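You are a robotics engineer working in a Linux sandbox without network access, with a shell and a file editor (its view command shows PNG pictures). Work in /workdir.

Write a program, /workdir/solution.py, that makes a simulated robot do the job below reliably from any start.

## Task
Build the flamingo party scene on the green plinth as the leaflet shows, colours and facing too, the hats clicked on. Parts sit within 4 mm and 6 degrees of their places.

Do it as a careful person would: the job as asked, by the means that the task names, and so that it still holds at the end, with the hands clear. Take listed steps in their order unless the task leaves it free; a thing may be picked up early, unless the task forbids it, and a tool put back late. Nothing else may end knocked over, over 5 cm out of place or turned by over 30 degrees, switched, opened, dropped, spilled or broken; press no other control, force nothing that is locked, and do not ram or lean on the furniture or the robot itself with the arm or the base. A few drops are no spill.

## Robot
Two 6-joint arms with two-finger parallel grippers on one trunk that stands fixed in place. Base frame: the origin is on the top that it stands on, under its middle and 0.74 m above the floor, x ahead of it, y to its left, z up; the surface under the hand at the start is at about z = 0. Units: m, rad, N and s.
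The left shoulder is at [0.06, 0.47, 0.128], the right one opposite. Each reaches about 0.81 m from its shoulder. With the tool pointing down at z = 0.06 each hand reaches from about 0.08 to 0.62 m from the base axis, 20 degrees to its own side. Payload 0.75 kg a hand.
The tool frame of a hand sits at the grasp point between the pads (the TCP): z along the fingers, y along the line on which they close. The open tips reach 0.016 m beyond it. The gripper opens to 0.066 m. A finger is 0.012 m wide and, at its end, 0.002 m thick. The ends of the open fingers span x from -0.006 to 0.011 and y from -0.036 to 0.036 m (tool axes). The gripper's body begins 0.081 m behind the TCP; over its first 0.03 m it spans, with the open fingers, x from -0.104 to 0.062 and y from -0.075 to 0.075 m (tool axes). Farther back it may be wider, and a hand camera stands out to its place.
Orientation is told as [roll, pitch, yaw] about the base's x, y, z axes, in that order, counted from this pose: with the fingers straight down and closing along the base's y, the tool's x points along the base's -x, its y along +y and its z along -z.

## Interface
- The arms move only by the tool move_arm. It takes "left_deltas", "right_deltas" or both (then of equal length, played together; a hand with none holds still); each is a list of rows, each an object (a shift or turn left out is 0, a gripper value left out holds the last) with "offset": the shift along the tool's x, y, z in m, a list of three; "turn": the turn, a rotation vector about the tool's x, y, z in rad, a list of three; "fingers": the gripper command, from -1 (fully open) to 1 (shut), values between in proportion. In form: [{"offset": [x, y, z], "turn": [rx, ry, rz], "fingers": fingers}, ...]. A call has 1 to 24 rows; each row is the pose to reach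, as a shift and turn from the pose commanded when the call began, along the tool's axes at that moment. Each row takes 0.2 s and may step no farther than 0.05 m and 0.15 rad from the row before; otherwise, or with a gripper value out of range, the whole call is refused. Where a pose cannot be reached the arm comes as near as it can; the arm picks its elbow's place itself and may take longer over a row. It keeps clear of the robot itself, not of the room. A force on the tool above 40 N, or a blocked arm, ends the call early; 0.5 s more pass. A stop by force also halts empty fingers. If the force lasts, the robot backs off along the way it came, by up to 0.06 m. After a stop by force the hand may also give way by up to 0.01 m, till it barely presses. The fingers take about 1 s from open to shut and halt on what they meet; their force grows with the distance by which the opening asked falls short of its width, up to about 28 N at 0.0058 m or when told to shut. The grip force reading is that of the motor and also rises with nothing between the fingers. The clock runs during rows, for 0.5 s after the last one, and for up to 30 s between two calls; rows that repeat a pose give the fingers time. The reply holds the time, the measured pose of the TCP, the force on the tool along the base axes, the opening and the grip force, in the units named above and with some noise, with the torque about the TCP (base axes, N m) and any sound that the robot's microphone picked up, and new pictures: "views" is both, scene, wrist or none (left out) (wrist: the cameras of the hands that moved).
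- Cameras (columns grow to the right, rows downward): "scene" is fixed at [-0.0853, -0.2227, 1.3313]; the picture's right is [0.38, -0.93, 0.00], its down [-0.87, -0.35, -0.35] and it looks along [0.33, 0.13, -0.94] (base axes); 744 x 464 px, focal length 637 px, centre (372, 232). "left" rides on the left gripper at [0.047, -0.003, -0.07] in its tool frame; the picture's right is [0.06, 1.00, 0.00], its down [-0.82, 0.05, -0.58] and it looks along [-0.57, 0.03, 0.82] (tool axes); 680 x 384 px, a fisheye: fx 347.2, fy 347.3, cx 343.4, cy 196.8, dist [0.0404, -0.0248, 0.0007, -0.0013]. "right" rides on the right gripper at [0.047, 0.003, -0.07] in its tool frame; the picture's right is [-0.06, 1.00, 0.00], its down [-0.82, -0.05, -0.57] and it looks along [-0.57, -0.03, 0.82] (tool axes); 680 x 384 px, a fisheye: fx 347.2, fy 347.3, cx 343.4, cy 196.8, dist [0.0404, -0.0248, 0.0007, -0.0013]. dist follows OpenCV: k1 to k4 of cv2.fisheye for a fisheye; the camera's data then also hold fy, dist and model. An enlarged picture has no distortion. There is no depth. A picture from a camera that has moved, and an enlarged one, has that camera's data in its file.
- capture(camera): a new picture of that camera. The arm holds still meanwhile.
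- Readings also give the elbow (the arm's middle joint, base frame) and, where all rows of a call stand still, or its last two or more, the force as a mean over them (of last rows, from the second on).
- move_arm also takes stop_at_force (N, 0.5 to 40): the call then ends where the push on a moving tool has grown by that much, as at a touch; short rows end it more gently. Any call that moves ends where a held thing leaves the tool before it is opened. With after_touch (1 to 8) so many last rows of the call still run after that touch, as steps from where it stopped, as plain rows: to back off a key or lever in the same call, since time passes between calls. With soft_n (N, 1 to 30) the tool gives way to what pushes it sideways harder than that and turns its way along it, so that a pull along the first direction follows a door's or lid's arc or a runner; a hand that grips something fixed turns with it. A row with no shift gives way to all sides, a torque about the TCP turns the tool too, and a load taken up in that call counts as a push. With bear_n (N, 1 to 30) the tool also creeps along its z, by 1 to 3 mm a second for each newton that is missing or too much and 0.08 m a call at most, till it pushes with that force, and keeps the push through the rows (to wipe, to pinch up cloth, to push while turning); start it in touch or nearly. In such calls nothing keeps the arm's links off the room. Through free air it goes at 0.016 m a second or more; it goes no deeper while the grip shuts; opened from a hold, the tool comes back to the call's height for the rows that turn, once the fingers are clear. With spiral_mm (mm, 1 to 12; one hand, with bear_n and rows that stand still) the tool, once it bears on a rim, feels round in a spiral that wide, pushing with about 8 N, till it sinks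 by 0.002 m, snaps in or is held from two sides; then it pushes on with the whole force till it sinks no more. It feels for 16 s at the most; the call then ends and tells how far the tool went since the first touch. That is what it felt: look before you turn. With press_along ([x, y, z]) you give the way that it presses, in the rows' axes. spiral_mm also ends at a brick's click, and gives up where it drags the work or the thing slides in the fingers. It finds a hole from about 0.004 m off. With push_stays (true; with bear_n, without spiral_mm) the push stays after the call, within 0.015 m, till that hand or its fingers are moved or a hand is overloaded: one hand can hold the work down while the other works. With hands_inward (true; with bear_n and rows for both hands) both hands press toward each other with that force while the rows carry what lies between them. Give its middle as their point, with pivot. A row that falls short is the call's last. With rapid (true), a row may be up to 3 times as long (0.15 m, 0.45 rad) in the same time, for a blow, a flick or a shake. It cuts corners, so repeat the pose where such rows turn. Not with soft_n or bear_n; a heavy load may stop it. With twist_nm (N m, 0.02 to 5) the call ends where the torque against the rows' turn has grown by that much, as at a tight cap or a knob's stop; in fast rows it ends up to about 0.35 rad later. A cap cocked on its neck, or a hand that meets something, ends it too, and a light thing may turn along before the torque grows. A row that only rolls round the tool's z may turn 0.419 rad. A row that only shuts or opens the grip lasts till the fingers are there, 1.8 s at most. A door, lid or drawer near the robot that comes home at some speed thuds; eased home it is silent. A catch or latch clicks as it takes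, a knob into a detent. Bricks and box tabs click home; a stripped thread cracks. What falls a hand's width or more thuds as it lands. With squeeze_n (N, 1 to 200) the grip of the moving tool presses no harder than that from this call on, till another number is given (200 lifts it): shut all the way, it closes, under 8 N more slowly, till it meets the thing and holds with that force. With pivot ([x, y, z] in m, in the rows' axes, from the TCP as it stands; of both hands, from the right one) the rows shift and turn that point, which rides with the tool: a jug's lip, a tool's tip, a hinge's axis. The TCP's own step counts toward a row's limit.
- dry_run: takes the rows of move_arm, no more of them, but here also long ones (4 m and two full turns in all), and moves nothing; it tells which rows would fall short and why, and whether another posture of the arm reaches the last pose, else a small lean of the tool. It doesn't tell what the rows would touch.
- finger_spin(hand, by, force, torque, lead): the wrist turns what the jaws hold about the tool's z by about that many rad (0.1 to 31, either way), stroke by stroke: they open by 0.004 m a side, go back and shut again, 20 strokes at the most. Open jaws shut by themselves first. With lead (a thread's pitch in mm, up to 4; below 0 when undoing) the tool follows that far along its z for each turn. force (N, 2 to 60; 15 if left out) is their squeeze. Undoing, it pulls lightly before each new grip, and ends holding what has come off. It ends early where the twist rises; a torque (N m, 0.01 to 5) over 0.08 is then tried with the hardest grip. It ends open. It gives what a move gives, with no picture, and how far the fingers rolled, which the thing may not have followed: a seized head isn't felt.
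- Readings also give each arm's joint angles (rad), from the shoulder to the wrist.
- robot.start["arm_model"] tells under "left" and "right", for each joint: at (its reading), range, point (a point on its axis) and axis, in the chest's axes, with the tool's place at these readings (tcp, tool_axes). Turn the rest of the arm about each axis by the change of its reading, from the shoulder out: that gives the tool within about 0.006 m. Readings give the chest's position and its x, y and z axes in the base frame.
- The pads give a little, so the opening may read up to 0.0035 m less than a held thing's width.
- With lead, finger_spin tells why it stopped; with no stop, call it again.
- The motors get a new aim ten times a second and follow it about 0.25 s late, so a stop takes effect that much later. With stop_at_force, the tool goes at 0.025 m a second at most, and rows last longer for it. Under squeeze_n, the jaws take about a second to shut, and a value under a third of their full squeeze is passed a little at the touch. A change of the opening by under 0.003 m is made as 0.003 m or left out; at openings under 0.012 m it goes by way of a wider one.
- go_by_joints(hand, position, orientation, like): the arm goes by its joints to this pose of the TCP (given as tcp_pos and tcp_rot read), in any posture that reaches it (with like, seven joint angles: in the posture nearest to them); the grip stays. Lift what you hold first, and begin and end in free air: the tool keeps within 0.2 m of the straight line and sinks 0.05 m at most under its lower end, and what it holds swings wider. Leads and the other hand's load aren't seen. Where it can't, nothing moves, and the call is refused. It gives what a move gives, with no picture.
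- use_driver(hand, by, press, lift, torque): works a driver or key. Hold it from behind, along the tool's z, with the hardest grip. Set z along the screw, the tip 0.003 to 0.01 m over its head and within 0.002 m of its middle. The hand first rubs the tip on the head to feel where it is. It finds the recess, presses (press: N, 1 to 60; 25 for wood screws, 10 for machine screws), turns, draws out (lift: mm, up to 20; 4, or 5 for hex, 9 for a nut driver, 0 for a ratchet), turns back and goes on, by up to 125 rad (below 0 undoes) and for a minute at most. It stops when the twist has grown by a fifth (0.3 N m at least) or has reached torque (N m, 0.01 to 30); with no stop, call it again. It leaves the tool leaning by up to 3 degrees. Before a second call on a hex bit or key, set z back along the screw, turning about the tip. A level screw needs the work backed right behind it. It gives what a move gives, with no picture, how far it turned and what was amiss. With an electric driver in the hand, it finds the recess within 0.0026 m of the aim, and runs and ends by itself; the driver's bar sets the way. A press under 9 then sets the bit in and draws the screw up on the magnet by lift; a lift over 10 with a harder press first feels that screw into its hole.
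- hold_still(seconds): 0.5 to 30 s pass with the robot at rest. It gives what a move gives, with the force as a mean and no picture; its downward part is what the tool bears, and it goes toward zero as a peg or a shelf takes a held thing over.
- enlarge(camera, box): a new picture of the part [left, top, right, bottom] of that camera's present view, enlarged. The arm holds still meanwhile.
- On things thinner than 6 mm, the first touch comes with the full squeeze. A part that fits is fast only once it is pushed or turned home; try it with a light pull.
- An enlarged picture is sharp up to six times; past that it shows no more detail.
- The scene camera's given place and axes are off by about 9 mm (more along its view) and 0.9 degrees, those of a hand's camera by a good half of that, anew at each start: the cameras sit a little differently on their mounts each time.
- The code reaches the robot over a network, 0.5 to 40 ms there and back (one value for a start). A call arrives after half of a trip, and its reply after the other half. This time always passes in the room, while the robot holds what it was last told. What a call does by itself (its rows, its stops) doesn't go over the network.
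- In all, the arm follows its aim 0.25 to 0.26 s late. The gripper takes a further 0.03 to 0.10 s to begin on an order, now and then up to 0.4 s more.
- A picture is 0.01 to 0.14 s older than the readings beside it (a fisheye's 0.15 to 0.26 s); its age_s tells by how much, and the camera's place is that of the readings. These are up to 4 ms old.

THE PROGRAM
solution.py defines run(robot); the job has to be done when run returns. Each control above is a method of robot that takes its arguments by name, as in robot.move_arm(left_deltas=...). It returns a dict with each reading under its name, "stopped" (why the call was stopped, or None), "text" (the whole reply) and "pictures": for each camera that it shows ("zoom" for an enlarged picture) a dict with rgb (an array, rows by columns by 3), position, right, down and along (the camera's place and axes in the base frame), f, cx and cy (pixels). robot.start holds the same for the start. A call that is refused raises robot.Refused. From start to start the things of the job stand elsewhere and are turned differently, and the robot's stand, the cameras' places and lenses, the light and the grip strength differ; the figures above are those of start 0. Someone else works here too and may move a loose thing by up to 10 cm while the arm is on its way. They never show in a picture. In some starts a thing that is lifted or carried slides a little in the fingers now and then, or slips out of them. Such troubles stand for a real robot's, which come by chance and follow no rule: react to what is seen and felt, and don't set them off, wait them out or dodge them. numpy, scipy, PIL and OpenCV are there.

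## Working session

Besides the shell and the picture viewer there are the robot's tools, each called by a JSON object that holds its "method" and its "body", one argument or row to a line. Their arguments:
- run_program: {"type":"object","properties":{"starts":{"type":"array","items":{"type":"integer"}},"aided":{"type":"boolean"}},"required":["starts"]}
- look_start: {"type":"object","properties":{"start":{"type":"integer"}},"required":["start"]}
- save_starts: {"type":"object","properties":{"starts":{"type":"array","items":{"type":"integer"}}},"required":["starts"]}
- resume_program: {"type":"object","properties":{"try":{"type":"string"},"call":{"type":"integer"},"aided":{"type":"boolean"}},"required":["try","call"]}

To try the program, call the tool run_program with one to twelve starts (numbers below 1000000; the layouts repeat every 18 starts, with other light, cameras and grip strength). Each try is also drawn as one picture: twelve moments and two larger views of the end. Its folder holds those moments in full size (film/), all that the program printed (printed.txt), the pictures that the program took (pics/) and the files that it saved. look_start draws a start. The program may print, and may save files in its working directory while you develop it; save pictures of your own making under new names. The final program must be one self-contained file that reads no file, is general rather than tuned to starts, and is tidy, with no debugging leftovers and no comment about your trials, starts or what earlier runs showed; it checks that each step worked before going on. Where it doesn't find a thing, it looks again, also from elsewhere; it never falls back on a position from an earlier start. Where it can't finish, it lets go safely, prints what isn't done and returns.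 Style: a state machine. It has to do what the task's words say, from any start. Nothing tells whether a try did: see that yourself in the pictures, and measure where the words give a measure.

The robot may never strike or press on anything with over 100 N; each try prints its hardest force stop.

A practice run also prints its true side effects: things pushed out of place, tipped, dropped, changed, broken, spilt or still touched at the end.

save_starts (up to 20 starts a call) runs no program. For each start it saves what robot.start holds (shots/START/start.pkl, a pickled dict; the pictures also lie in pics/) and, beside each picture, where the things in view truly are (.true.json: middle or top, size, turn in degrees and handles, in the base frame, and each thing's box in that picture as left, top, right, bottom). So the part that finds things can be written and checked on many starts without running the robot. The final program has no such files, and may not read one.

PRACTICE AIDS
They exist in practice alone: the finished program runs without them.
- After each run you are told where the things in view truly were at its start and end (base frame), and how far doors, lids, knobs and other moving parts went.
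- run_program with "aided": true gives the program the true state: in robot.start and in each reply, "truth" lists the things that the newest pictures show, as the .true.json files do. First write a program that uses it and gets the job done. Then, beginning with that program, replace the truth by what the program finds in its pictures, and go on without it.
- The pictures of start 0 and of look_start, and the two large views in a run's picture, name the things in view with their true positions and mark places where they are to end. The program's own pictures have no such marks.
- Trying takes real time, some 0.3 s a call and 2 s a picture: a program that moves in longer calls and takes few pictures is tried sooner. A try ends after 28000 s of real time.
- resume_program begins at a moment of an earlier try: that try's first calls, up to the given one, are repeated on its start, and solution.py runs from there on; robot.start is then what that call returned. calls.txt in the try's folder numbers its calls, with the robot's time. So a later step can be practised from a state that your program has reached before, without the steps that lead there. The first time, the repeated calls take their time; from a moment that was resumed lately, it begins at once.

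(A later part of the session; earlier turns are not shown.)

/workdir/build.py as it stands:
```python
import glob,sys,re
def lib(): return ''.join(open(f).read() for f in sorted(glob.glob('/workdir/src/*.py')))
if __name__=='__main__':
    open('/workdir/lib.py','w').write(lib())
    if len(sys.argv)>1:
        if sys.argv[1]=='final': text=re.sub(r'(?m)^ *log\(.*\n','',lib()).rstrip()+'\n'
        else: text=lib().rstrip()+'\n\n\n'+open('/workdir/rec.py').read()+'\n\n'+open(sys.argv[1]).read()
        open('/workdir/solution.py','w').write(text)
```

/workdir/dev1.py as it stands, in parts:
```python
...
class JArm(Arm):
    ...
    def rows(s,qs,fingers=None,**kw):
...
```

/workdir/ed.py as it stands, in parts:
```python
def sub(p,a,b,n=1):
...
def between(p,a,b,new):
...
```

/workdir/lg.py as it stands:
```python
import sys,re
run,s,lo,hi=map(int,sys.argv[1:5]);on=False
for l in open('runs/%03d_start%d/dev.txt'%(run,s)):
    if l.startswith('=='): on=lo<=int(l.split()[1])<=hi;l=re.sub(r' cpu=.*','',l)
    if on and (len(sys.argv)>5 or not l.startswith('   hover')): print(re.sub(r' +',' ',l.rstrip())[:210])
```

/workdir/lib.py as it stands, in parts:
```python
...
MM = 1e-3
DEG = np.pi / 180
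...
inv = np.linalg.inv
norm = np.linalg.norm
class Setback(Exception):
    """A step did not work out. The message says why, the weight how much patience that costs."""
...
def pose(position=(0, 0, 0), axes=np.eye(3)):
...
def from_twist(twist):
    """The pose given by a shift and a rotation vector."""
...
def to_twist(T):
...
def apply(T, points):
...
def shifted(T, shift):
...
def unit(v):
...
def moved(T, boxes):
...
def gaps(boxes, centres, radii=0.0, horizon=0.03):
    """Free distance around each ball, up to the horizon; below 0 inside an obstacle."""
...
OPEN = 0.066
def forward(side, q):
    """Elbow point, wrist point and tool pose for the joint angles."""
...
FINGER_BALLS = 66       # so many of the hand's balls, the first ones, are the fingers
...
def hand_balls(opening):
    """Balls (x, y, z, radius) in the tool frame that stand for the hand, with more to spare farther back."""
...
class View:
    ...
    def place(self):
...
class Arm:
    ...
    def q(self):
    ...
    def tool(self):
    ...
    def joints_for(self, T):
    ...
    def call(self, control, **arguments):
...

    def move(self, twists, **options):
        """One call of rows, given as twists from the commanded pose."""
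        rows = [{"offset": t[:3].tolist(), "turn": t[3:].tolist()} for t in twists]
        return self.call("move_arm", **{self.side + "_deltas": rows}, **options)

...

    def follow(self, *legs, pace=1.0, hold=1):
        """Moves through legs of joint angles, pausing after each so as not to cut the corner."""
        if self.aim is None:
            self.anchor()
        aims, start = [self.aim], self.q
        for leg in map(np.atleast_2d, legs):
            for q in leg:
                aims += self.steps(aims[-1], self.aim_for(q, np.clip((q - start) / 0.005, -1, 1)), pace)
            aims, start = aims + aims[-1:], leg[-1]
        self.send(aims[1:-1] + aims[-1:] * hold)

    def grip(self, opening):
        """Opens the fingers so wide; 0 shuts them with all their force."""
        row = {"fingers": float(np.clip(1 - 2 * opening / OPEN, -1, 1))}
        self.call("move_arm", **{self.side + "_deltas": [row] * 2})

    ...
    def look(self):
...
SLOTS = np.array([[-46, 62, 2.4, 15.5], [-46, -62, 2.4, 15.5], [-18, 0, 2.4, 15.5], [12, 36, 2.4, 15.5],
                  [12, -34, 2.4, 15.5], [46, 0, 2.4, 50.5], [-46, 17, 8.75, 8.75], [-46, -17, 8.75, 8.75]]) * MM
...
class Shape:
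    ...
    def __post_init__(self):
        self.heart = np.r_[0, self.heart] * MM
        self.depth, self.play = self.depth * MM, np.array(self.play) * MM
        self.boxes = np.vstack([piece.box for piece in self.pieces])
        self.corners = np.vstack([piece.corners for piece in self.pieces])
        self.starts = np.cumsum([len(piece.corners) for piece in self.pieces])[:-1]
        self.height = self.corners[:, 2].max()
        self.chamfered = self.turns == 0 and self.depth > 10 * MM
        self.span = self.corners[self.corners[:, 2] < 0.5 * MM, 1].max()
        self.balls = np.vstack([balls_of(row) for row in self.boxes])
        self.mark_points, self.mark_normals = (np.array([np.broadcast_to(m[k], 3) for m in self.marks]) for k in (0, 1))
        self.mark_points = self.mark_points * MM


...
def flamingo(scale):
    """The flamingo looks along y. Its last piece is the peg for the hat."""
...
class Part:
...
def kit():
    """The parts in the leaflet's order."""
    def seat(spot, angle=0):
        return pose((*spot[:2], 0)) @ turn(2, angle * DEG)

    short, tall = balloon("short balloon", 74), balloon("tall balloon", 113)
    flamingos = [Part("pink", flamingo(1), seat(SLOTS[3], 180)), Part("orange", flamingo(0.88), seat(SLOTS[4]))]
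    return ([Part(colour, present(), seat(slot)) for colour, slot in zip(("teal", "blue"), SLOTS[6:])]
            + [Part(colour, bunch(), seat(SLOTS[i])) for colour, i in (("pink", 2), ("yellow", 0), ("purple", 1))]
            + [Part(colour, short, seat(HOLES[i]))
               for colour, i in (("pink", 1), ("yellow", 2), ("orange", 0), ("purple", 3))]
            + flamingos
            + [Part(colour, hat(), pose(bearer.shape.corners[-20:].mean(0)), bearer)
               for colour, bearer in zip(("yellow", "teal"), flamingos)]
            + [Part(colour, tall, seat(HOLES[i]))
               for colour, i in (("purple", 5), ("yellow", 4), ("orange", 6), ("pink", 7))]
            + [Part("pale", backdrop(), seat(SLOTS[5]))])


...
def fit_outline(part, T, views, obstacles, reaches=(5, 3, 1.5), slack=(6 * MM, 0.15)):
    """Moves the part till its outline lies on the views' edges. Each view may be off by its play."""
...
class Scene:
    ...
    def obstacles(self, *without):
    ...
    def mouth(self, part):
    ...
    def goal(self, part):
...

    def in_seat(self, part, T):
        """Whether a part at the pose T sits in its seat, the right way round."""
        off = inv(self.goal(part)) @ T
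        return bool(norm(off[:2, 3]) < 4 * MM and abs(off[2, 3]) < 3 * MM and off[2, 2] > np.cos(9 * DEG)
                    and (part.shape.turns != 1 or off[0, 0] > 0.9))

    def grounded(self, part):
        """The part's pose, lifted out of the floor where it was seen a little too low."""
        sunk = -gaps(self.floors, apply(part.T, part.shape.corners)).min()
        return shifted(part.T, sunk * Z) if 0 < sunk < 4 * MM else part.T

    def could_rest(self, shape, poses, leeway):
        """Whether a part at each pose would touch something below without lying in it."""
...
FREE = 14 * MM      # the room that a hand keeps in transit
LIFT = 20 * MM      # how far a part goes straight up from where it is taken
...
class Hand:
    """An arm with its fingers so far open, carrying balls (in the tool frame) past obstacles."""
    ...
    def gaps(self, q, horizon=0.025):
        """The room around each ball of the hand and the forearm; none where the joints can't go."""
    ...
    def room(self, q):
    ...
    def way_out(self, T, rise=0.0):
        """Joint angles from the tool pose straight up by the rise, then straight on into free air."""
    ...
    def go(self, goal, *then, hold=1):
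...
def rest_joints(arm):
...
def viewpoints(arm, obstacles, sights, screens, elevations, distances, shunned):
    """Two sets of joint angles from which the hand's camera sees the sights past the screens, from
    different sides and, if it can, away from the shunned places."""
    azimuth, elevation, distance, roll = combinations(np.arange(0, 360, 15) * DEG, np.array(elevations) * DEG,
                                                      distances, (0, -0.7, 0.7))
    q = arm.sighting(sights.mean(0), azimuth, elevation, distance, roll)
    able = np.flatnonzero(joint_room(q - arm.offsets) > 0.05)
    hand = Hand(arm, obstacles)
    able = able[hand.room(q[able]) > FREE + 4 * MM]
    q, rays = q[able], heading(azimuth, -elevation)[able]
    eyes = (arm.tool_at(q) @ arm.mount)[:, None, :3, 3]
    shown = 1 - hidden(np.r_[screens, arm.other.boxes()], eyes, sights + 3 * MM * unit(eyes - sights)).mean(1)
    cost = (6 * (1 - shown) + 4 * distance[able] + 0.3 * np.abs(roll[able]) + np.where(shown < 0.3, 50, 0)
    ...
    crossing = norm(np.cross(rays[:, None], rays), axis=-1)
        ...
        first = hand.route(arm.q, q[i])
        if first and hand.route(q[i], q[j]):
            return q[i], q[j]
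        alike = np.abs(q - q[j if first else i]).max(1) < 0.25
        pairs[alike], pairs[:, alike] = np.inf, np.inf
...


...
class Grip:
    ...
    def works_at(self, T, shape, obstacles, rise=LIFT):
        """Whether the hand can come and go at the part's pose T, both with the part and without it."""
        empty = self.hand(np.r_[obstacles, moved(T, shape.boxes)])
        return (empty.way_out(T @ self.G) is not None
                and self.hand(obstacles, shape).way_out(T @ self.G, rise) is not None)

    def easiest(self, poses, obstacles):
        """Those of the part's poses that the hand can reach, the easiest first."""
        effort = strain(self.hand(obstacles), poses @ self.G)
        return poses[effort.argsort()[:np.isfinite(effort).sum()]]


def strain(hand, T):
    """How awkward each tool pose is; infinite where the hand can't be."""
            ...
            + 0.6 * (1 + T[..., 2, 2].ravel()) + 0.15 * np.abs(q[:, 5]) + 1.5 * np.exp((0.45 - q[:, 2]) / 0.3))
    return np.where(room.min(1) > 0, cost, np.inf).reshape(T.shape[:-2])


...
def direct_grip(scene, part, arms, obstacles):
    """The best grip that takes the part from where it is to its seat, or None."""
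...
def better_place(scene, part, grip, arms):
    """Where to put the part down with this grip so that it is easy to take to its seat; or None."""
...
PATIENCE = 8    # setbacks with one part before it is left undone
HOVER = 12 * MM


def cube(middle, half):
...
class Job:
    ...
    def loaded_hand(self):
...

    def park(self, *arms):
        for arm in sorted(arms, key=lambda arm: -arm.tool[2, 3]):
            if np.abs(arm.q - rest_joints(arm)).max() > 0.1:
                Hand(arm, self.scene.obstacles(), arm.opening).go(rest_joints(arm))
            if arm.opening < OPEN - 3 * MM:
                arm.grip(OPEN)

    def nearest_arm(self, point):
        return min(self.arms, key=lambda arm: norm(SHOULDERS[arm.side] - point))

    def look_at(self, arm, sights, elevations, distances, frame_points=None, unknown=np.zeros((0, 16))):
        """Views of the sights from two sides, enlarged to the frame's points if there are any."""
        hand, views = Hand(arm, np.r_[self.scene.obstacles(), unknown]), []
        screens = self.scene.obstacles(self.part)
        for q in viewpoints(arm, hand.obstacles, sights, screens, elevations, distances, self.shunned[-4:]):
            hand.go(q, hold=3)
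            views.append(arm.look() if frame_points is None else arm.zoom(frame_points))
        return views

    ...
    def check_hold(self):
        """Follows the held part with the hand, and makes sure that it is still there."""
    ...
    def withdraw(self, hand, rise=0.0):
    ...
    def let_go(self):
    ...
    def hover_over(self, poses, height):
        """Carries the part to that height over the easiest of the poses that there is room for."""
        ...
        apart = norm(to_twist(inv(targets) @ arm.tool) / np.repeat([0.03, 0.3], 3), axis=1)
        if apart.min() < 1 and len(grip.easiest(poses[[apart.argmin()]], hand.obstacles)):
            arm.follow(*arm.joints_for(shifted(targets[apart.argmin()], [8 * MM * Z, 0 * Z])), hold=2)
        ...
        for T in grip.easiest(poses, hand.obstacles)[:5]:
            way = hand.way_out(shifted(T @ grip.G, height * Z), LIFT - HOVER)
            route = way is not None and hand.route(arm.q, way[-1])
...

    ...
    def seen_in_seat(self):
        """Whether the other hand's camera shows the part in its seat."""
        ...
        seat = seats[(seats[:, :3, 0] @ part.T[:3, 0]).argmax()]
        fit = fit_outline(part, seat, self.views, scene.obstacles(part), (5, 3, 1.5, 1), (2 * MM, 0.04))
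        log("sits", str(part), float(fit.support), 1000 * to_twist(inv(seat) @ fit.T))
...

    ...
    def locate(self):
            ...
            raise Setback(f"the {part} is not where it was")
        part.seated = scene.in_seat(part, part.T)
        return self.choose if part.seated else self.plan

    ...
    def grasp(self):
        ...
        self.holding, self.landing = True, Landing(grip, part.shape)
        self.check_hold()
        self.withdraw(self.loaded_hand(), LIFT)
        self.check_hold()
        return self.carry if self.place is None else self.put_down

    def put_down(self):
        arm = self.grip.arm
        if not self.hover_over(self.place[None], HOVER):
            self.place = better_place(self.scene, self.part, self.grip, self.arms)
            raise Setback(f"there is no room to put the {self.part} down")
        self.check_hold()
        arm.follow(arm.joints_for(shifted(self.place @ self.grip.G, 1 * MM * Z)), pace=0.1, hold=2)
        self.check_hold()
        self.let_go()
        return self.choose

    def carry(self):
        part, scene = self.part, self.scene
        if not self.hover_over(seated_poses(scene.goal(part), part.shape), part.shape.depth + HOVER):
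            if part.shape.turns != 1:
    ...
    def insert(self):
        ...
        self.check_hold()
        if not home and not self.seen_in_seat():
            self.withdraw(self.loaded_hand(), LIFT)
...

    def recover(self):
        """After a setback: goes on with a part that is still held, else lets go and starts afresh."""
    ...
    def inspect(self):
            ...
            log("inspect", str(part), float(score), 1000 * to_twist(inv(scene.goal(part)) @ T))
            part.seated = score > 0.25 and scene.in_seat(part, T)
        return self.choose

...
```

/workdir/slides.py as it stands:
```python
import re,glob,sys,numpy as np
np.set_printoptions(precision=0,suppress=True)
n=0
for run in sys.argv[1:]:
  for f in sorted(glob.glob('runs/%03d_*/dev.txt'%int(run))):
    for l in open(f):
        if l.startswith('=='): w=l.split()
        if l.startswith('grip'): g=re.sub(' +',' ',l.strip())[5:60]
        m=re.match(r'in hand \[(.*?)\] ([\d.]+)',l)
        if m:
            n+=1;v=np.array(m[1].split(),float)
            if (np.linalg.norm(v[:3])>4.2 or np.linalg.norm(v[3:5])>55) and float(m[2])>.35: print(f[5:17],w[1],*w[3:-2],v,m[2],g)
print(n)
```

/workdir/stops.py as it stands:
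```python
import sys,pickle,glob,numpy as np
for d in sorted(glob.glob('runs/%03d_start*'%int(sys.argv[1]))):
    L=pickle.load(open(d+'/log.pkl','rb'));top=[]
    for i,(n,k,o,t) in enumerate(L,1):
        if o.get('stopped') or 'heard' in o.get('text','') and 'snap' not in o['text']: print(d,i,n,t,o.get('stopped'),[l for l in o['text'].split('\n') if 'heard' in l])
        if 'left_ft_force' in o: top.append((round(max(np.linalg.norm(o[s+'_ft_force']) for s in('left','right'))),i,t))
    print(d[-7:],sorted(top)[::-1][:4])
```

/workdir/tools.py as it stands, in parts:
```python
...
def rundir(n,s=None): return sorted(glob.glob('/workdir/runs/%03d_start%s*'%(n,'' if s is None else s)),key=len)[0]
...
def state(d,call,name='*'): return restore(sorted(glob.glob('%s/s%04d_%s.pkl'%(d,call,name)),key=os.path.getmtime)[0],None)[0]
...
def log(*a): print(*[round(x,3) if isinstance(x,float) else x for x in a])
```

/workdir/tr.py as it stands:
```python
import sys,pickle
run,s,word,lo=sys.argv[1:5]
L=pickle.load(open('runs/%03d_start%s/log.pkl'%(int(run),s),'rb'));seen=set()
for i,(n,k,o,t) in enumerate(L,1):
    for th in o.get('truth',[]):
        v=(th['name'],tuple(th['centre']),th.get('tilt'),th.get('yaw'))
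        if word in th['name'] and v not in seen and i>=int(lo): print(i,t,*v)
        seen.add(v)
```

```bash
cd /workdir && for a in "18 596" "19 552" "23 568" "25 654" "35 576"; do set -- $a; python3 lg.py 26 $1 $(($2-8)) $(($2+5)) | grep "sits\|push\|found" | cut -c1-120; echo; done; cat src/g_seeing.py
```

```text
 push 9.1 0.0 [-0.58 -0.52 -8.96 -1.75 2.48 0.61] [8.3, 8.4, 1.2] []
 push 14.0 1 [ -0.96 -0.43 -12.86 0.44 -0.25 1.31] [-3.8, -5.1, 6.0] []
sits orange tall balloon 0.883 [ -2.07 -3.97 1.76 -33.15 -26.61 -0.06]

sits yellow tall balloon 0.82 [-4.7 1.21 2.65 31.6 6.39 -0.1 ]

 push 9.1 0.0 [ -2.12 -1.95 -11.03 -1.97 5.66 -5.1 ] [6.8, 15.4, -1.5] []
 push 14.0 1 [ 0.11 -0.71 -13.03 5.11 -9.89 -3.13] [1.9, 3.2, 4.0] []
sits yellow tall balloon 0.904 [ -0.39 -3.56 2.06 -14.9 -23.82 -0.06]

 push 9.1 0.0 [-1.2 -1.22 -7.78 -1.64 1.4 -5.81] [7.5, 8.9, 0.5] []
 push 14.0 1 [ -0.84 -1.14 -13.27 -2.11 1.72 4.89] [-1.1, -0.3, 9.2] []
sits pink tall balloon 0.84 [ -1.65 -1.79 2.82 -21.34 -4.21 -0.1 ]

 push 9.1 0.0 [-0.43 -0.34 -9.66 1.29 0.08 -3.12] [5.3, 6.9, 1.6] []
 push 14.0 1 [ 1.53 0.81 -12.96 3.79 -6.02 5.03] [0.7, 0.3, 9.9] []
sits orange tall balloon 0.837 [ -1.79 -3.37 2.1 -23.7 -17.87 0.05]

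# ------------------------------------------------------------- seeing the parts

def outline(shape, T, view, spacing):
    """Points on the shape's outline in the view, the way that it runs there, and their pieces."""
    corners = apply(T, shape.corners)
    pixels = view.project(corners).astype("f4")
    hulls = [cv2.convexHull(flat, returnPoints=False)[:, 0] + start
             for flat, start in zip(np.split(pixels, shape.starts), np.r_[0, shape.starts])]
    a, b = np.concatenate(hulls), np.concatenate([np.roll(hull, -1) for hull in hulls])
    owner = np.repeat(np.arange(len(hulls)), [len(hull) for hull in hulls])
    lengths = norm(pixels[b] - pixels[a], axis=1) + 1e-6
    normals = (pixels[b] - pixels[a])[:, ::-1] * [1, -1] / lengths[:, None]
    ends = np.cumsum(lengths)
    stations = np.arange(0, ends[-1], max(spacing, ends[-1] / 400))
    edge = np.searchsorted(ends, stations)
    share = ((ends[edge] - stations) / lengths[edge])[:, None]
    points = share * corners[a[edge]] + (1 - share) * corners[b[edge]]
    beside = share * pixels[a[edge]] + (1 - share) * pixels[b[edge]] + 1.5 * normals[edge]
    beyond = beside @ normals.T - np.sum(pixels[a] * normals, 1)
    free = (np.maximum.reduceat(beyond, np.flatnonzero(np.diff(owner, prepend=-1)), axis=1) > 0).all(1)
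    return points[free], unit(corners[b] - corners[a])[edge[free]], owner[edge[free]]


def find_edges(part, T, view, obstacles, reach):
    """Looks across the outline for the part's edges. Gives the outline's points, the normals of the
    planes of sight through them, how far along these the edges lie, how clear they are, and the count."""
    size = view.pixel_size(apply(T, part.shape.heart)[0])
    points, tangents, owner = outline(part.shape, T, view, max(1.2 * MM / size, 2.5))
    wanted = np.array([bit(part.paint(p.paint)) if p.paint else 0 for p in part.shape.pieces])[owner]
    rays = unit(points - view.eye)
    planes = unit(np.cross(tangents, rays))
    keep = (wanted > 0) & view.sees(points - 3 * MM * rays, obstacles)
    points, tangents, planes, wanted = points[keep], tangents[keep], planes[keep], wanted[keep]
    pixels, normals = image_normals(view, points, tangents, planes)
    scale = np.sum((view.project(points + 1e-4 * planes) - pixels) * normals, 1) / 1e-4
    reach = int(np.clip(np.ceil(reach / size), 2, 30))
    steps, colours = scan_lines(view, pixels, normals, reach)
    slope = 2 * norm(ndimage.gaussian_filter1d(colours, 1.5, axis=1, order=1), axis=2)
    painted = paints_of(colours) & wanted[:, None] > 0
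    within, without = np.roll(painted, 3, 1) | np.roll(painted, 5, 1), np.roll(painted, -4, 1)
    score = np.sqrt(slope) * within * np.where(without, 0.25, 1) * np.exp(-0.5 * (steps / reach) ** 2)
    score *= (slope >= np.roll(slope, 1, 1)) & (slope >= np.roll(slope, -1, 1)) & (slope > 4)
    shift, i, _ = strongest(steps, slope, score)
    n = np.arange(len(i))
    good = score[n, i] > np.where(wanted & (bit("stick") | bit("pale")), 0.3, 1.5)
    clarity = np.where(without[n, i], np.minimum(slope[n, i] / 20, 1), 1)
    return points[good], planes[good], (shift / scale)[good], clarity[good], len(points)


@dataclass
class Fit:
    T: np.ndarray
    doubt: np.ndarray   # covariance of a shift and a turn about the part's heart, in base axes
    support: float      # the share of the outline that lies on edges
    shifts: np.ndarray  # how far off the part appears in each view


def fit_outline(part, T, views, obstacles, reaches=(5, 3, 1.5), slack=(6 * MM, 0.15)):
    """Moves the part till its outline lies on the views' edges. Each view may be off by its play."""
    prior = np.diag(np.repeat(slack, 3) ** -2.0)
    moved_by, view_shifts = np.zeros(6), np.zeros((len(views), 3))
    for reach in reaches:
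        pivot = apply(T, part.shape.heart)[0]
        found = [find_edges(part, shifted(T, shift), view, obstacles, reach * MM)
                 for view, shift in zip(views, view_shifts)]
        which = np.repeat(np.arange(len(views)), [len(f[0]) for f in found])
        points, planes, distances, clarity = (np.concatenate([f[k] for f in found]) for k in range(4))
        noise = np.array([0.15 * MM + 0.5 * view.pixel_size(pivot) for view in views])[which]
        J = np.zeros((len(points), len(views) + 2, 3))
        J[:, 0], J[:, 1] = planes, np.cross(points - pivot, planes)
        J[np.arange(len(points)), which + 2] = planes
        J = J.reshape(len(points), 3 * len(views) + 6)
        stiffness = block_diag(prior, *(np.eye(3) / view.play ** 2 for view in views))
        now, step = np.r_[moved_by, view_shifts.ravel()], np.zeros(J.shape[1])
        for leniency in (0.5, 0.25, 0.12, 0.06, 0.0):
            spread = noise + leniency * reach * MM
            weights = 0.3 * clarity / (noise ** 2 * (1 + ((distances - J @ step) / spread) ** 2) ** 2)
            information = (J.T * weights) @ J + stiffness
            step = np.linalg.solve(information, J.T @ (weights * distances) - stiffness @ now)
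        if part.shape.turns == 0:
            step[3:6] -= T[:3, 2] * (T[:3, 2] @ step[3:6])
        T = pose(pivot) @ from_twist(step[:6]) @ pose(-pivot) @ T
        moved_by, view_shifts = moved_by + step[:6], view_shifts + step[6:].reshape(-1, 3)
    on_edges = clarity @ (np.abs(distances - J @ step) < 2 * noise)
    return Fit(T, inv(information)[:6, :6], on_edges / (10 + sum(f[4] for f in found)), view_shifts)


def fit_in_hand(part, tool, views, obstacles):
    """Fits a held part. If it isn't where it was taken, it may have slid or swung between the fingers."""
    best = fit_outline(part, part.T, views, obstacles, (7, 5, 3, 1.5, 0.7))
    pads = tool @ pose(8 * MM * Z)
    for swing, slide in itertools.product((0, 0.15, -0.15, 0.3, -0.3, 0.5, -0.5), (0, 7 * MM, 14 * MM, 22 * MM)):
        if best.support > 0.6:
            break
        T = shifted(pads @ turn(1, swing) @ inv(pads) @ part.T, -slide * Z)
        fit = fit_outline(part, T, views, obstacles, (7, 5, 3, 1.5, 0.7))
        best = fit if fit.support > best.support + 0.02 else best
    return best


def likeness(part, poses, views, obstacles):
    """For each pose, the share of the part's marks that show their paint."""
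    shape = part.shape
    points, normals = apply(poses, shape.mark_points), shape.mark_normals @ np.swapaxes(poses[..., :3, :3], -1, -2)
    wanted = np.array([bit(part.paint(mark[2])) for mark in shape.marks])
    hits, looks = 0.5, 1.0
    for view in views:
        facing = np.sum(normals * unit(view.eye - points), -1)
        shown = ((facing > 0.35) | (facing == 0)) & view.sees(points, obstacles)
        hits = hits + (shown & (view.lookup(points, view.paints) & wanted > 0)).sum(-1)
        looks = looks + shown.sum(-1)
    return hits / looks


def find_spots(colour, views, obstacles):
    """The middles of thick things of the colour, the thickest first."""
    points, depths = [np.zeros((0, 3))], []
    for view in views:
        ribbon = int(view.lens["f"] / (34 if colour in ("teal", "blue") else 70)) | 1
        mask = cv2.medianBlur((view.paints & bit(colour) > 0).astype("u1"), 3)
        mask = cv2.morphologyEx(mask, cv2.MORPH_CLOSE, np.ones((ribbon, ribbon)))
        cv2.drawContours(mask, cv2.findContours(mask, cv2.RETR_EXTERNAL, cv2.CHAIN_APPROX_SIMPLE)[0], -1, 1, -1)
        depth = cv2.GaussianBlur(cv2.distanceTransform(mask, cv2.DIST_L2, 3), (5, 5), 0)
        depths.append(depth)
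        peaks = ((depth > 2) & (depth == cv2.dilate(depth, np.ones((15, 15))))).astype("u1")
        for pixel in cv2.connectedComponentsWithStats(peaks)[3][1:]:
            line = view.at_height(pixel, np.arange(0.004, 0.135, 0.002)[:, None])
            radius = depth[int(pixel[1]), int(pixel[0])] * view.pixel_size(line)
            points.append(line[(radius > 2.5 * MM) & (radius < 16 * MM) & (norm(line - view.eye, axis=1) < 0.6)])
    points = np.concatenate(points)
    points = points[gaps(obstacles, points) > 1 * MM]

    def thickness(places):
        total, seen, count = 0.0, 0, 0.5
        for view, depth in zip(views, depths):
            shown = view.covers(places) & (norm(places - view.eye, axis=-1) < 0.55)
            radius = np.minimum(view.lookup(places, depth) * view.pixel_size(places), 11 * MM) * shown
            total, seen, count = total + radius, seen + (radius > 1.5 * MM), count + shown
        return total / count * (seen >= 2)

    spots, scores = [], thickness(points)
    nudges = np.stack(combinations(*[np.arange(-4, 5, 2) * MM] * 3), -1)
    while len(spots) < 22 and scores.max(initial=0) > 1.8 * MM:
        start = points[scores.argmax()]
        around = thickness(start + nudges)
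        weights = np.maximum(around - 0.85 * around.max(), 0)
        spots.append(start + weights @ nudges / weights.sum())
        scores[norm(points - start, axis=1) < 19 * MM] = 0
    return spots


def resting_poses(shape, spot):
    """The ways that a part may stand or lie with its heart at the spot."""
    if shape.turns == 0:
        count = 72 if shape.height > 0.05 else 24
        yaw, lean, roll = combinations(np.arange(count) * 360 / count, (60, 72, 82, 92, 103), 0)
        yaw, lean, roll = np.r_[0, yaw], np.r_[0, lean], np.r_[0, roll]
    else:
        ways = ((0, 0), (180, 0), (90, 0)) if shape.turns == 4 else ((0, 0), (90, 0), (-90, 0), (65, 0), (-65, 0))
        yaw, way = combinations(np.arange(0, 360, 10), np.arange(len(ways)))
        lean, roll = np.array(ways)[way].T
    return pose(spot) @ turn(2, yaw * DEG) @ turn(1, lean * DEG) @ turn(2, roll * DEG) @ pose(-shape.heart)


def shows_text(T, views):
    """Whether the backdrop's front, at the pose T, has the lettering on it."""
    y, z = combinations(np.arange(-34, 35), np.arange(137, 157))
    patch = apply(T, np.c_[0 * y - 2, y, z] * MM)
    facing = [view for view in views if view.covers(patch).all()]
    if not facing:
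        return True
    view = max(facing, key=lambda v: abs(unit(v.eye - patch[0]) @ T[:3, 0]) / v.pixel_size(patch[0]))
    dark, usual = np.percentile(view.sample(view.project(patch))[:, 1], (4, 70))
    return (dark < 0.82 * usual) == ((view.eye - patch[0]) @ T[:3, 0] < 0)
```

```bash
cd /workdir && export OMP_NUM_THREADS=1 OPENBLAS_NUM_THREADS=1 && cat ed.py && cat > t.py <<'E'
from ed import *
# arms: every stop is a setback
between('d','    def move(self, twists','    def follow(self',
'''    def move(self, rows):
        """One call of rows. If the arm is stopped on the way, the commanded poses are lost."""
        aim, self.aim = self.aim, None
        reply = self.call("move_arm", **{self.side + "_deltas": rows})
        if reply["stopped"] or "out of reach" in reply["text"]:
            self.other.aim = None
            raise Setback(f"the {self.side} arm was stopped: {reply['stopped'] or 'out of reach'}")
        self.aim = aim

    def send(self, aims):
        """Plays the aims as rows, which count from the commanded pose."""
        while len(aims):
            twists = to_twist(inv(forward(self.side, self.aim)[2]) @ forward(self.side, aims[:24])[2])
            count = np.argmax(np.r_[norm(twists[:, 3:], axis=1) > 2.4, True])
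            self.move([{"offset": twist[:3].tolist(), "turn": twist[3:].tolist()} for twist in twists[:count]])
            self.aim, aims = aims[count - 1], aims[count:]

''')
sub('d','''        row = {"fingers": float(np.clip(1 - 2 * opening / OPEN, -1, 1))}
        self.call("move_arm", **{self.side + "_deltas": [row] * 2})''','''        self.move([{"fingers": float(np.clip(1 - 2 * opening / OPEN, -1, 1))}] * 2)''')
# routes of the viewpoints are kept
sub('i','''    """Two sets of joint angles from which the hand's camera sees the sights past the screens, from
    different sides and, if it can, away from the shunned places."""''','''    """The routes to two places from which the hand's camera sees the sights past the screens, from
    different sides and, if it can, away from the shunned places."""''')
sub('i','''        if first and hand.route(q[i], q[j]):
            return q[i], q[j]
''','''        second = first and hand.route(q[i], q[j])
        if second:
            return first, second
''')
between('k','        hand, views = Hand(arm, np.r_[self.scene.obstacles(), unknown]), []','            views.append(arm.look() if',
'''        obstacles, screens, views = np.r_[self.scene.obstacles(), unknown], self.scene.obstacles(self.part), []
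        for route in viewpoints(arm, obstacles, sights, screens, elevations, distances, self.shunned[-4:]):
            arm.follow(*route, hold=3)
''')
between('k','    def park(self','    def nearest_arm',
'''    def park(self, *arms):
        """Takes the arms to rest, fingers open. One that finds no path lets the other go first and backs out."""
        for second_try, arm in itertools.product((False, True), sorted(arms, key=lambda arm: -arm.tool[2, 3])):
            hand, rest = Hand(arm, self.scene.obstacles(), arm.opening), rest_joints(arm)
            if np.abs(arm.q - rest).max() > 0.1:
                if second_try:
                    self.withdraw(hand)
                    hand.go(rest)
                elif route := hand.route(arm.q, rest):
                    arm.follow(*route)
            if second_try and arm.opening < OPEN - 3 * MM:
                arm.grip(OPEN)

''')
# tolerance for a part that sits otherwise in the fingers than planned
sub('i','''    def easiest(self, poses, obstacles):
        """Those of the part's poses that the hand can reach, the easiest first."""
        effort = strain(self.hand(obstacles), poses @ self.G)''','''    def easiest(self, poses, obstacles, least_room=0.0):
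        """Those of the part's poses that the hand can reach, the easiest first."""
        effort = strain(self.hand(obstacles), poses @ self.G, least_room)''')
sub('i','def strain(hand, T):','def strain(hand, T, least_room=0.0):')
sub('i','np.where(room.min(1) > 0, cost, np.inf)','np.where(room.min(1) > least_room, cost, np.inf)')
sub('i','''        empty = self.hand(np.r_[obstacles, moved(T, shape.boxes)])
        return (empty.way_out(T @ self.G) is not None
                and self.hand(obstacles, shape).way_out(T @ self.G, rise) is not None)''','''        empty, loaded = self.hand(np.r_[obstacles, moved(T, shape.boxes)]), self.hand(obstacles, shape)
        return (loaded.gaps(self.arm.joints_for(T @ self.G)).min() > -1.5 * MM
                and empty.way_out(T @ self.G) is not None and loaded.way_out(T @ self.G, rise) is not None)''')
between('k','        if apart.min() < 1 and len(','            way = hand.way_out(shifted(T @ grip.G',
'''        least_room = -min(2 + 2 * grip.setbacks, 7) * MM      # the hand's balls have that much to spare
        if apart.min() < 1 and len(grip.easiest(poses[[apart.argmin()]], hand.obstacles, least_room)):
            arm.follow(*arm.joints_for(shifted(targets[apart.argmin()], [8 * MM * Z, 0 * Z])), hold=2)
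            return True
        self.park(arm.other)
        if hand.room(arm.q)[0] < FREE / 2:
            self.withdraw(hand, LIFT - HOVER)
        for T in grip.easiest(poses, hand.obstacles, least_room)[:5]:
''')
between('k','    def put_down(self):','    def carry(self):',
'''    def put_down(self):
        grip, arm = self.grip, self.grip.arm
        if not self.hover_over(self.place[None], HOVER):
            self.place = better_place(self.scene, self.part, grip, self.arms)
            raise Setback(f"there is no room to put the {self.part} down")
        self.check_hold()
        tips = hand_balls(round(grip.opening, 3))[:FINGER_BALLS]
        sunk = -gaps(self.scene.floors, apply(self.place @ grip.G, tips[:, :3]), tips[:, 3]).min()
        arm.follow(arm.joints_for(shifted(self.place @ grip.G, (1 * MM + max(sunk, 0)) * Z)), pace=0.1, hold=2)
        self.check_hold()
        self.let_go()
        return self.choose

''')
# leaning
sub('k','''        self.check_hold()
        self.withdraw(self.loaded_hand(), LIFT)
        self.check_hold()
        return self.carry if''','''        self.check_hold()
        if part.shape.top_heavy and self.scene.in_seat(part, part.T):
            return self.lean
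        self.withdraw(self.loaded_hand(), LIFT)
        self.check_hold()
        return self.carry if''')
between('k','        if not home and not self.seen_in_seat():','    def recover(self):',
'''        if not (home or part.bearer or self.seen_in_seat()):    # a hat may hold its bearer fast, so it is not pulled
            self.withdraw(self.loaded_hand(), LIFT)
            raise Setback(f"the {part} stuck on its way in")
        return self.lean if part.shape.top_heavy else self.release

    def lean(self):
        """A tall stick tips over in its square hole, too far if into a corner. So it is leant on a side."""
        part, arm = self.part, self.grip.arm
        pivot = self.scene.mouth(part) @ pose(-part.shape.depth / 2 * Z)
        sides = np.array([X, Y, -X, -Y])
        wanted = Z + LEAN * sides[(sides @ apply(inv(pivot), part.heart)[0]).argmax()]
        for _ in range(3):
            swing = np.cross(unit(apply(inv(pivot), part.heart)[0]), wanted)
            log("lean", 1000 * apply(inv(pivot), part.heart)[0], 1000 * swing)
            if norm(swing) < LEAN / 4:
                break
            arm.follow(arm.joints_for(pivot @ from_twist(np.r_[0, 0, 0, swing]) @ inv(pivot) @ arm.tool), hold=2)
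            self.check_hold()
        return self.release

    def release(self):
        self.let_go()
        self.part.seated, self.inspected = self.seen_in_seat(), False
        if not self.part.seated:
            raise Setback(f"the {self.part} was not seen in its seat")
        return self.choose

''')
sub('k','HOVER = 12 * MM\n','HOVER = 12 * MM\nLEAN = 3 * DEG  # how far a stick tips towards a side of its hole\n')
sub('k','''        fit = fit_outline(part, seat, self.views, scene.obstacles(part), (5, 3, 1.5, 1), (2 * MM, 0.04))''','''        if part.shape.top_heavy:
            seat = pose(seat[:3, 3], part.T[:3, :3])
        fit = fit_outline(part, seat, self.views, scene.obstacles(part), (5, 3, 1.5, 1), (2 * MM, 0.04))''')
sub('k','''        part.seated = scene.in_seat(part, part.T)
''','''        part.seated = scene.sits_right(part, part.T)
''')
sub('k','''            part.seated = score > 0.25 and scene.in_seat(part, T)
''','''            if score > 0.25:
                part.T = T
            if score <= 0.25 or not scene.sits_right(part, T):
                part.seated, part.trouble, part.setbacks = False, "it did not pass the last look", part.setbacks + 1.5
''')
between('h','    def in_seat(self','    def grounded(self',
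'''    def in_seat(self, part, T):
        """Whether a part at the pose T is down in its seat, the right way round. A bearer may have swayed."""
        off = inv(self.goal(part)) @ T
        return bool(norm(off[:2, 3]) < (10 if part.bearer else 4) * MM and abs(off[2, 3]) < 3 * MM
                    and off[2, 2] > np.cos(9 * DEG) and (part.shape.turns != 1 or off[0, 0] > 0.9))

    def sits_right(self, part, T):
        """The same, and that a top-heavy part doesn't lean too far."""
        middle = apply(inv(self.goal(part)) @ T, part.shape.height / 2 * Z)[0]
        return self.in_seat(part, T) and not (part.shape.top_heavy and norm(middle[:2]) > 3.75 * MM)

''')
sub('f','''        self.span = ''','''        self.top_heavy = self.turns == 0 and self.height > 0.1
        self.span = ''')
sub('f','''    flamingos = [Part("pink", flamingo(1), seat(SLOTS[3], 180)), Part("orange", flamingo(0.88), seat(SLOTS[4]))]''','''    flamingos = [Part("orange", flamingo(0.88), seat(SLOTS[4])), Part("pink", flamingo(1), seat(SLOTS[3], 180))]''')
sub('f','zip(("yellow", "teal"), flamingos)]','zip(("yellow", "teal"), flamingos[::-1])]')
E
python3 t.py && sed -i 's/for p,T in zip(S.parts,pickle.load(open(g,.rb.))): p.T=T/for p,T in zip(S.parts[:9]+S.parts[9:11][::-1]+S.parts[11:],pickle.load(open(g,"rb"))): p.T=T/' tools.py && (ALL=1 python3 plan_test.py 0 13 | tr '|' '\n' | grep -i "flamingo\|hat\|backdrop\|^[0-9]") 2>&1
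```

```text
def sub(p,a,b,n=1):
    p='/workdir/src/'+[f for f in __import__('os').listdir('/workdir/src') if f.startswith(p+'_')][0]
    s=open(p).read();assert a in s,(p,a);assert n==0 or s.count(a)==1,(p,a,s.count(a));open(p,'w').write(s.replace(a,b))
def between(p,a,b,new):
    p='/workdir/src/'+[f for f in __import__('os').listdir('/workdir/src') if f.startswith(p+'_')][0]
    s=open(p).read();i=s.index(a);j=s.index(b,i) if b else len(s);open(p,'w').write(s[:i]+new+s[j:])
0 8s teal present r w16 at[ 0. 18.] a0 c3.7 
 orange flamingo l w4 at[ 5. 78.] a30 c5.0 
 pink flamingo l w4 at[ 2. 57.] a40 c4.0 
 yellow hat l w16 at[0. 6.] a100 c5.3 
 teal hat l w16 at[-0.  4.] a60 c5.6 
 pale backdrop l w4 at[ -8. 130.] a40 c1.8
13 7s teal present MISSING 
 orange flamingo l w4 at[ 9. 57.] a30 c3.6 
 pink flamingo l w4 at[15. 87.] a10 c3.7 
 yellow hat MISSING 
 teal hat VIA l w16 at[1. 6.] a108 c5.8 (1s) [0.12 0.13] then r w16 at[2. 3.] a70 c4.8 
 pale backdrop l w4 at[ -8. 130.] a40 c1.7
```

```bash
cd /workdir && export OMP_NUM_THREADS=1 OPENBLAS_NUM_THREADS=1 && cat > t.py <<'E'
from tools import *
def desc(g):
    if g is None: return 'none'
    z=g.G[:3,2];return '%s a%.0f c%.1f'%(g.arm.side[0],np.degrees(np.arccos(-z[2])),g.cost)
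for run,s in [(26,x) for x in (18,19,21,22,23,24,25,32,35)]+[(25,x) for x in (8,9,10,11,12,13,15,16)]:
    d=rundir(run,s);f=[l.split()[1] for l in open(d+'/dev.txt') if l.startswith('==') and 'locate yellow hat' in l][0]
    j=state(d,int(f),'locate');S=j.scene
    for p,n in zip(S.parts,kit()[:9]+kit()[9:11][::-1]+kit()[11:]): p.shape,p.seat,p.colour=n.shape,n.seat,n.colour
    for a in j.arms: a.reading=rest_joints(a)-a.offsets
    H=S.parts[11:13];T0=[p.T for p in H];out=[]
    for order in (H,H[::-1]):
        for p,T in zip(H,T0): p.T=T
        for p in order:
            out.append('%s %s'%(p.colour,desc(direct_grip(S,p,j.arms,S.obstacles(p)))));p.T=S.goal(p)
        out.append('||')
    print(s,*out)
E
python3 t.py
```

```text
18 yellow l a100 c5.6 teal l a60 c5.5 || teal l a60 c5.5 yellow l a100 c5.6 ||
19 yellow none teal l a70 c5.2 || teal l a70 c5.1 yellow none ||
21 yellow none teal r a80 c5.1 || teal r a80 c5.1 yellow none ||
22 yellow l a80 c4.5 teal l a80 c5.4 || teal l a80 c5.4 yellow l a80 c4.5 ||
23 yellow l a80 c4.4 teal l a80 c6.9 || teal l a80 c6.9 yellow l a80 c4.4 ||
24 yellow l a80 c6.0 teal l a80 c5.1 || teal l a80 c5.1 yellow l a80 c6.0 ||
25 yellow l a80 c4.5 teal l a80 c5.4 || teal l a80 c5.4 yellow l a80 c4.5 ||
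32 yellow l a90 c4.6 teal l a70 c4.9 || teal l a60 c4.7 yellow l a90 c4.6 ||
35 yellow l a80 c4.6 teal r a80 c4.7 || teal r a80 c4.7 yellow l a80 c4.6 ||
8 yellow l a90 c6.2 teal l a80 c5.4 || teal l a80 c5.4 yellow l a90 c6.2 ||
9 yellow l a80 c4.4 teal l a70 c5.4 || teal l a80 c5.4 yellow l a80 c4.4 ||
10 yellow l a80 c4.7 teal l a80 c6.6 || teal l a90 c6.6 yellow l a80 c4.7 ||
11 yellow l a70 c4.5 teal none || teal none yellow l a70 c4.5 ||
12 yellow l a80 c4.6 teal none || teal none yellow l a80 c4.6 ||
13 yellow none teal none || teal none yellow none ||
15 yellow l a60 c4.8 teal l a90 c6.4 || teal l a90 c6.4 yellow l a60 c4.8 ||
16 yellow l a50 c6.0 teal l a70 c8.9 || teal l a70 c8.1 yellow l a50 c6.0 ||
```

```bash
cd /workdir
python3 build.py exp/full.py && python3 lint.py; cp -r src bak/027; du -sh runs; df -h . | tail -1
```

```text
unused globals ['run']
unused attrs ['doubt']
unknown attrs ['Refused', 'cache', 'capture', 'enlarge', 'start', 'x']
long lines [852, 890, 1209, 1335, 1448]
9.3G	runs
/dev/vda        252G   11G   71G  14% /
```

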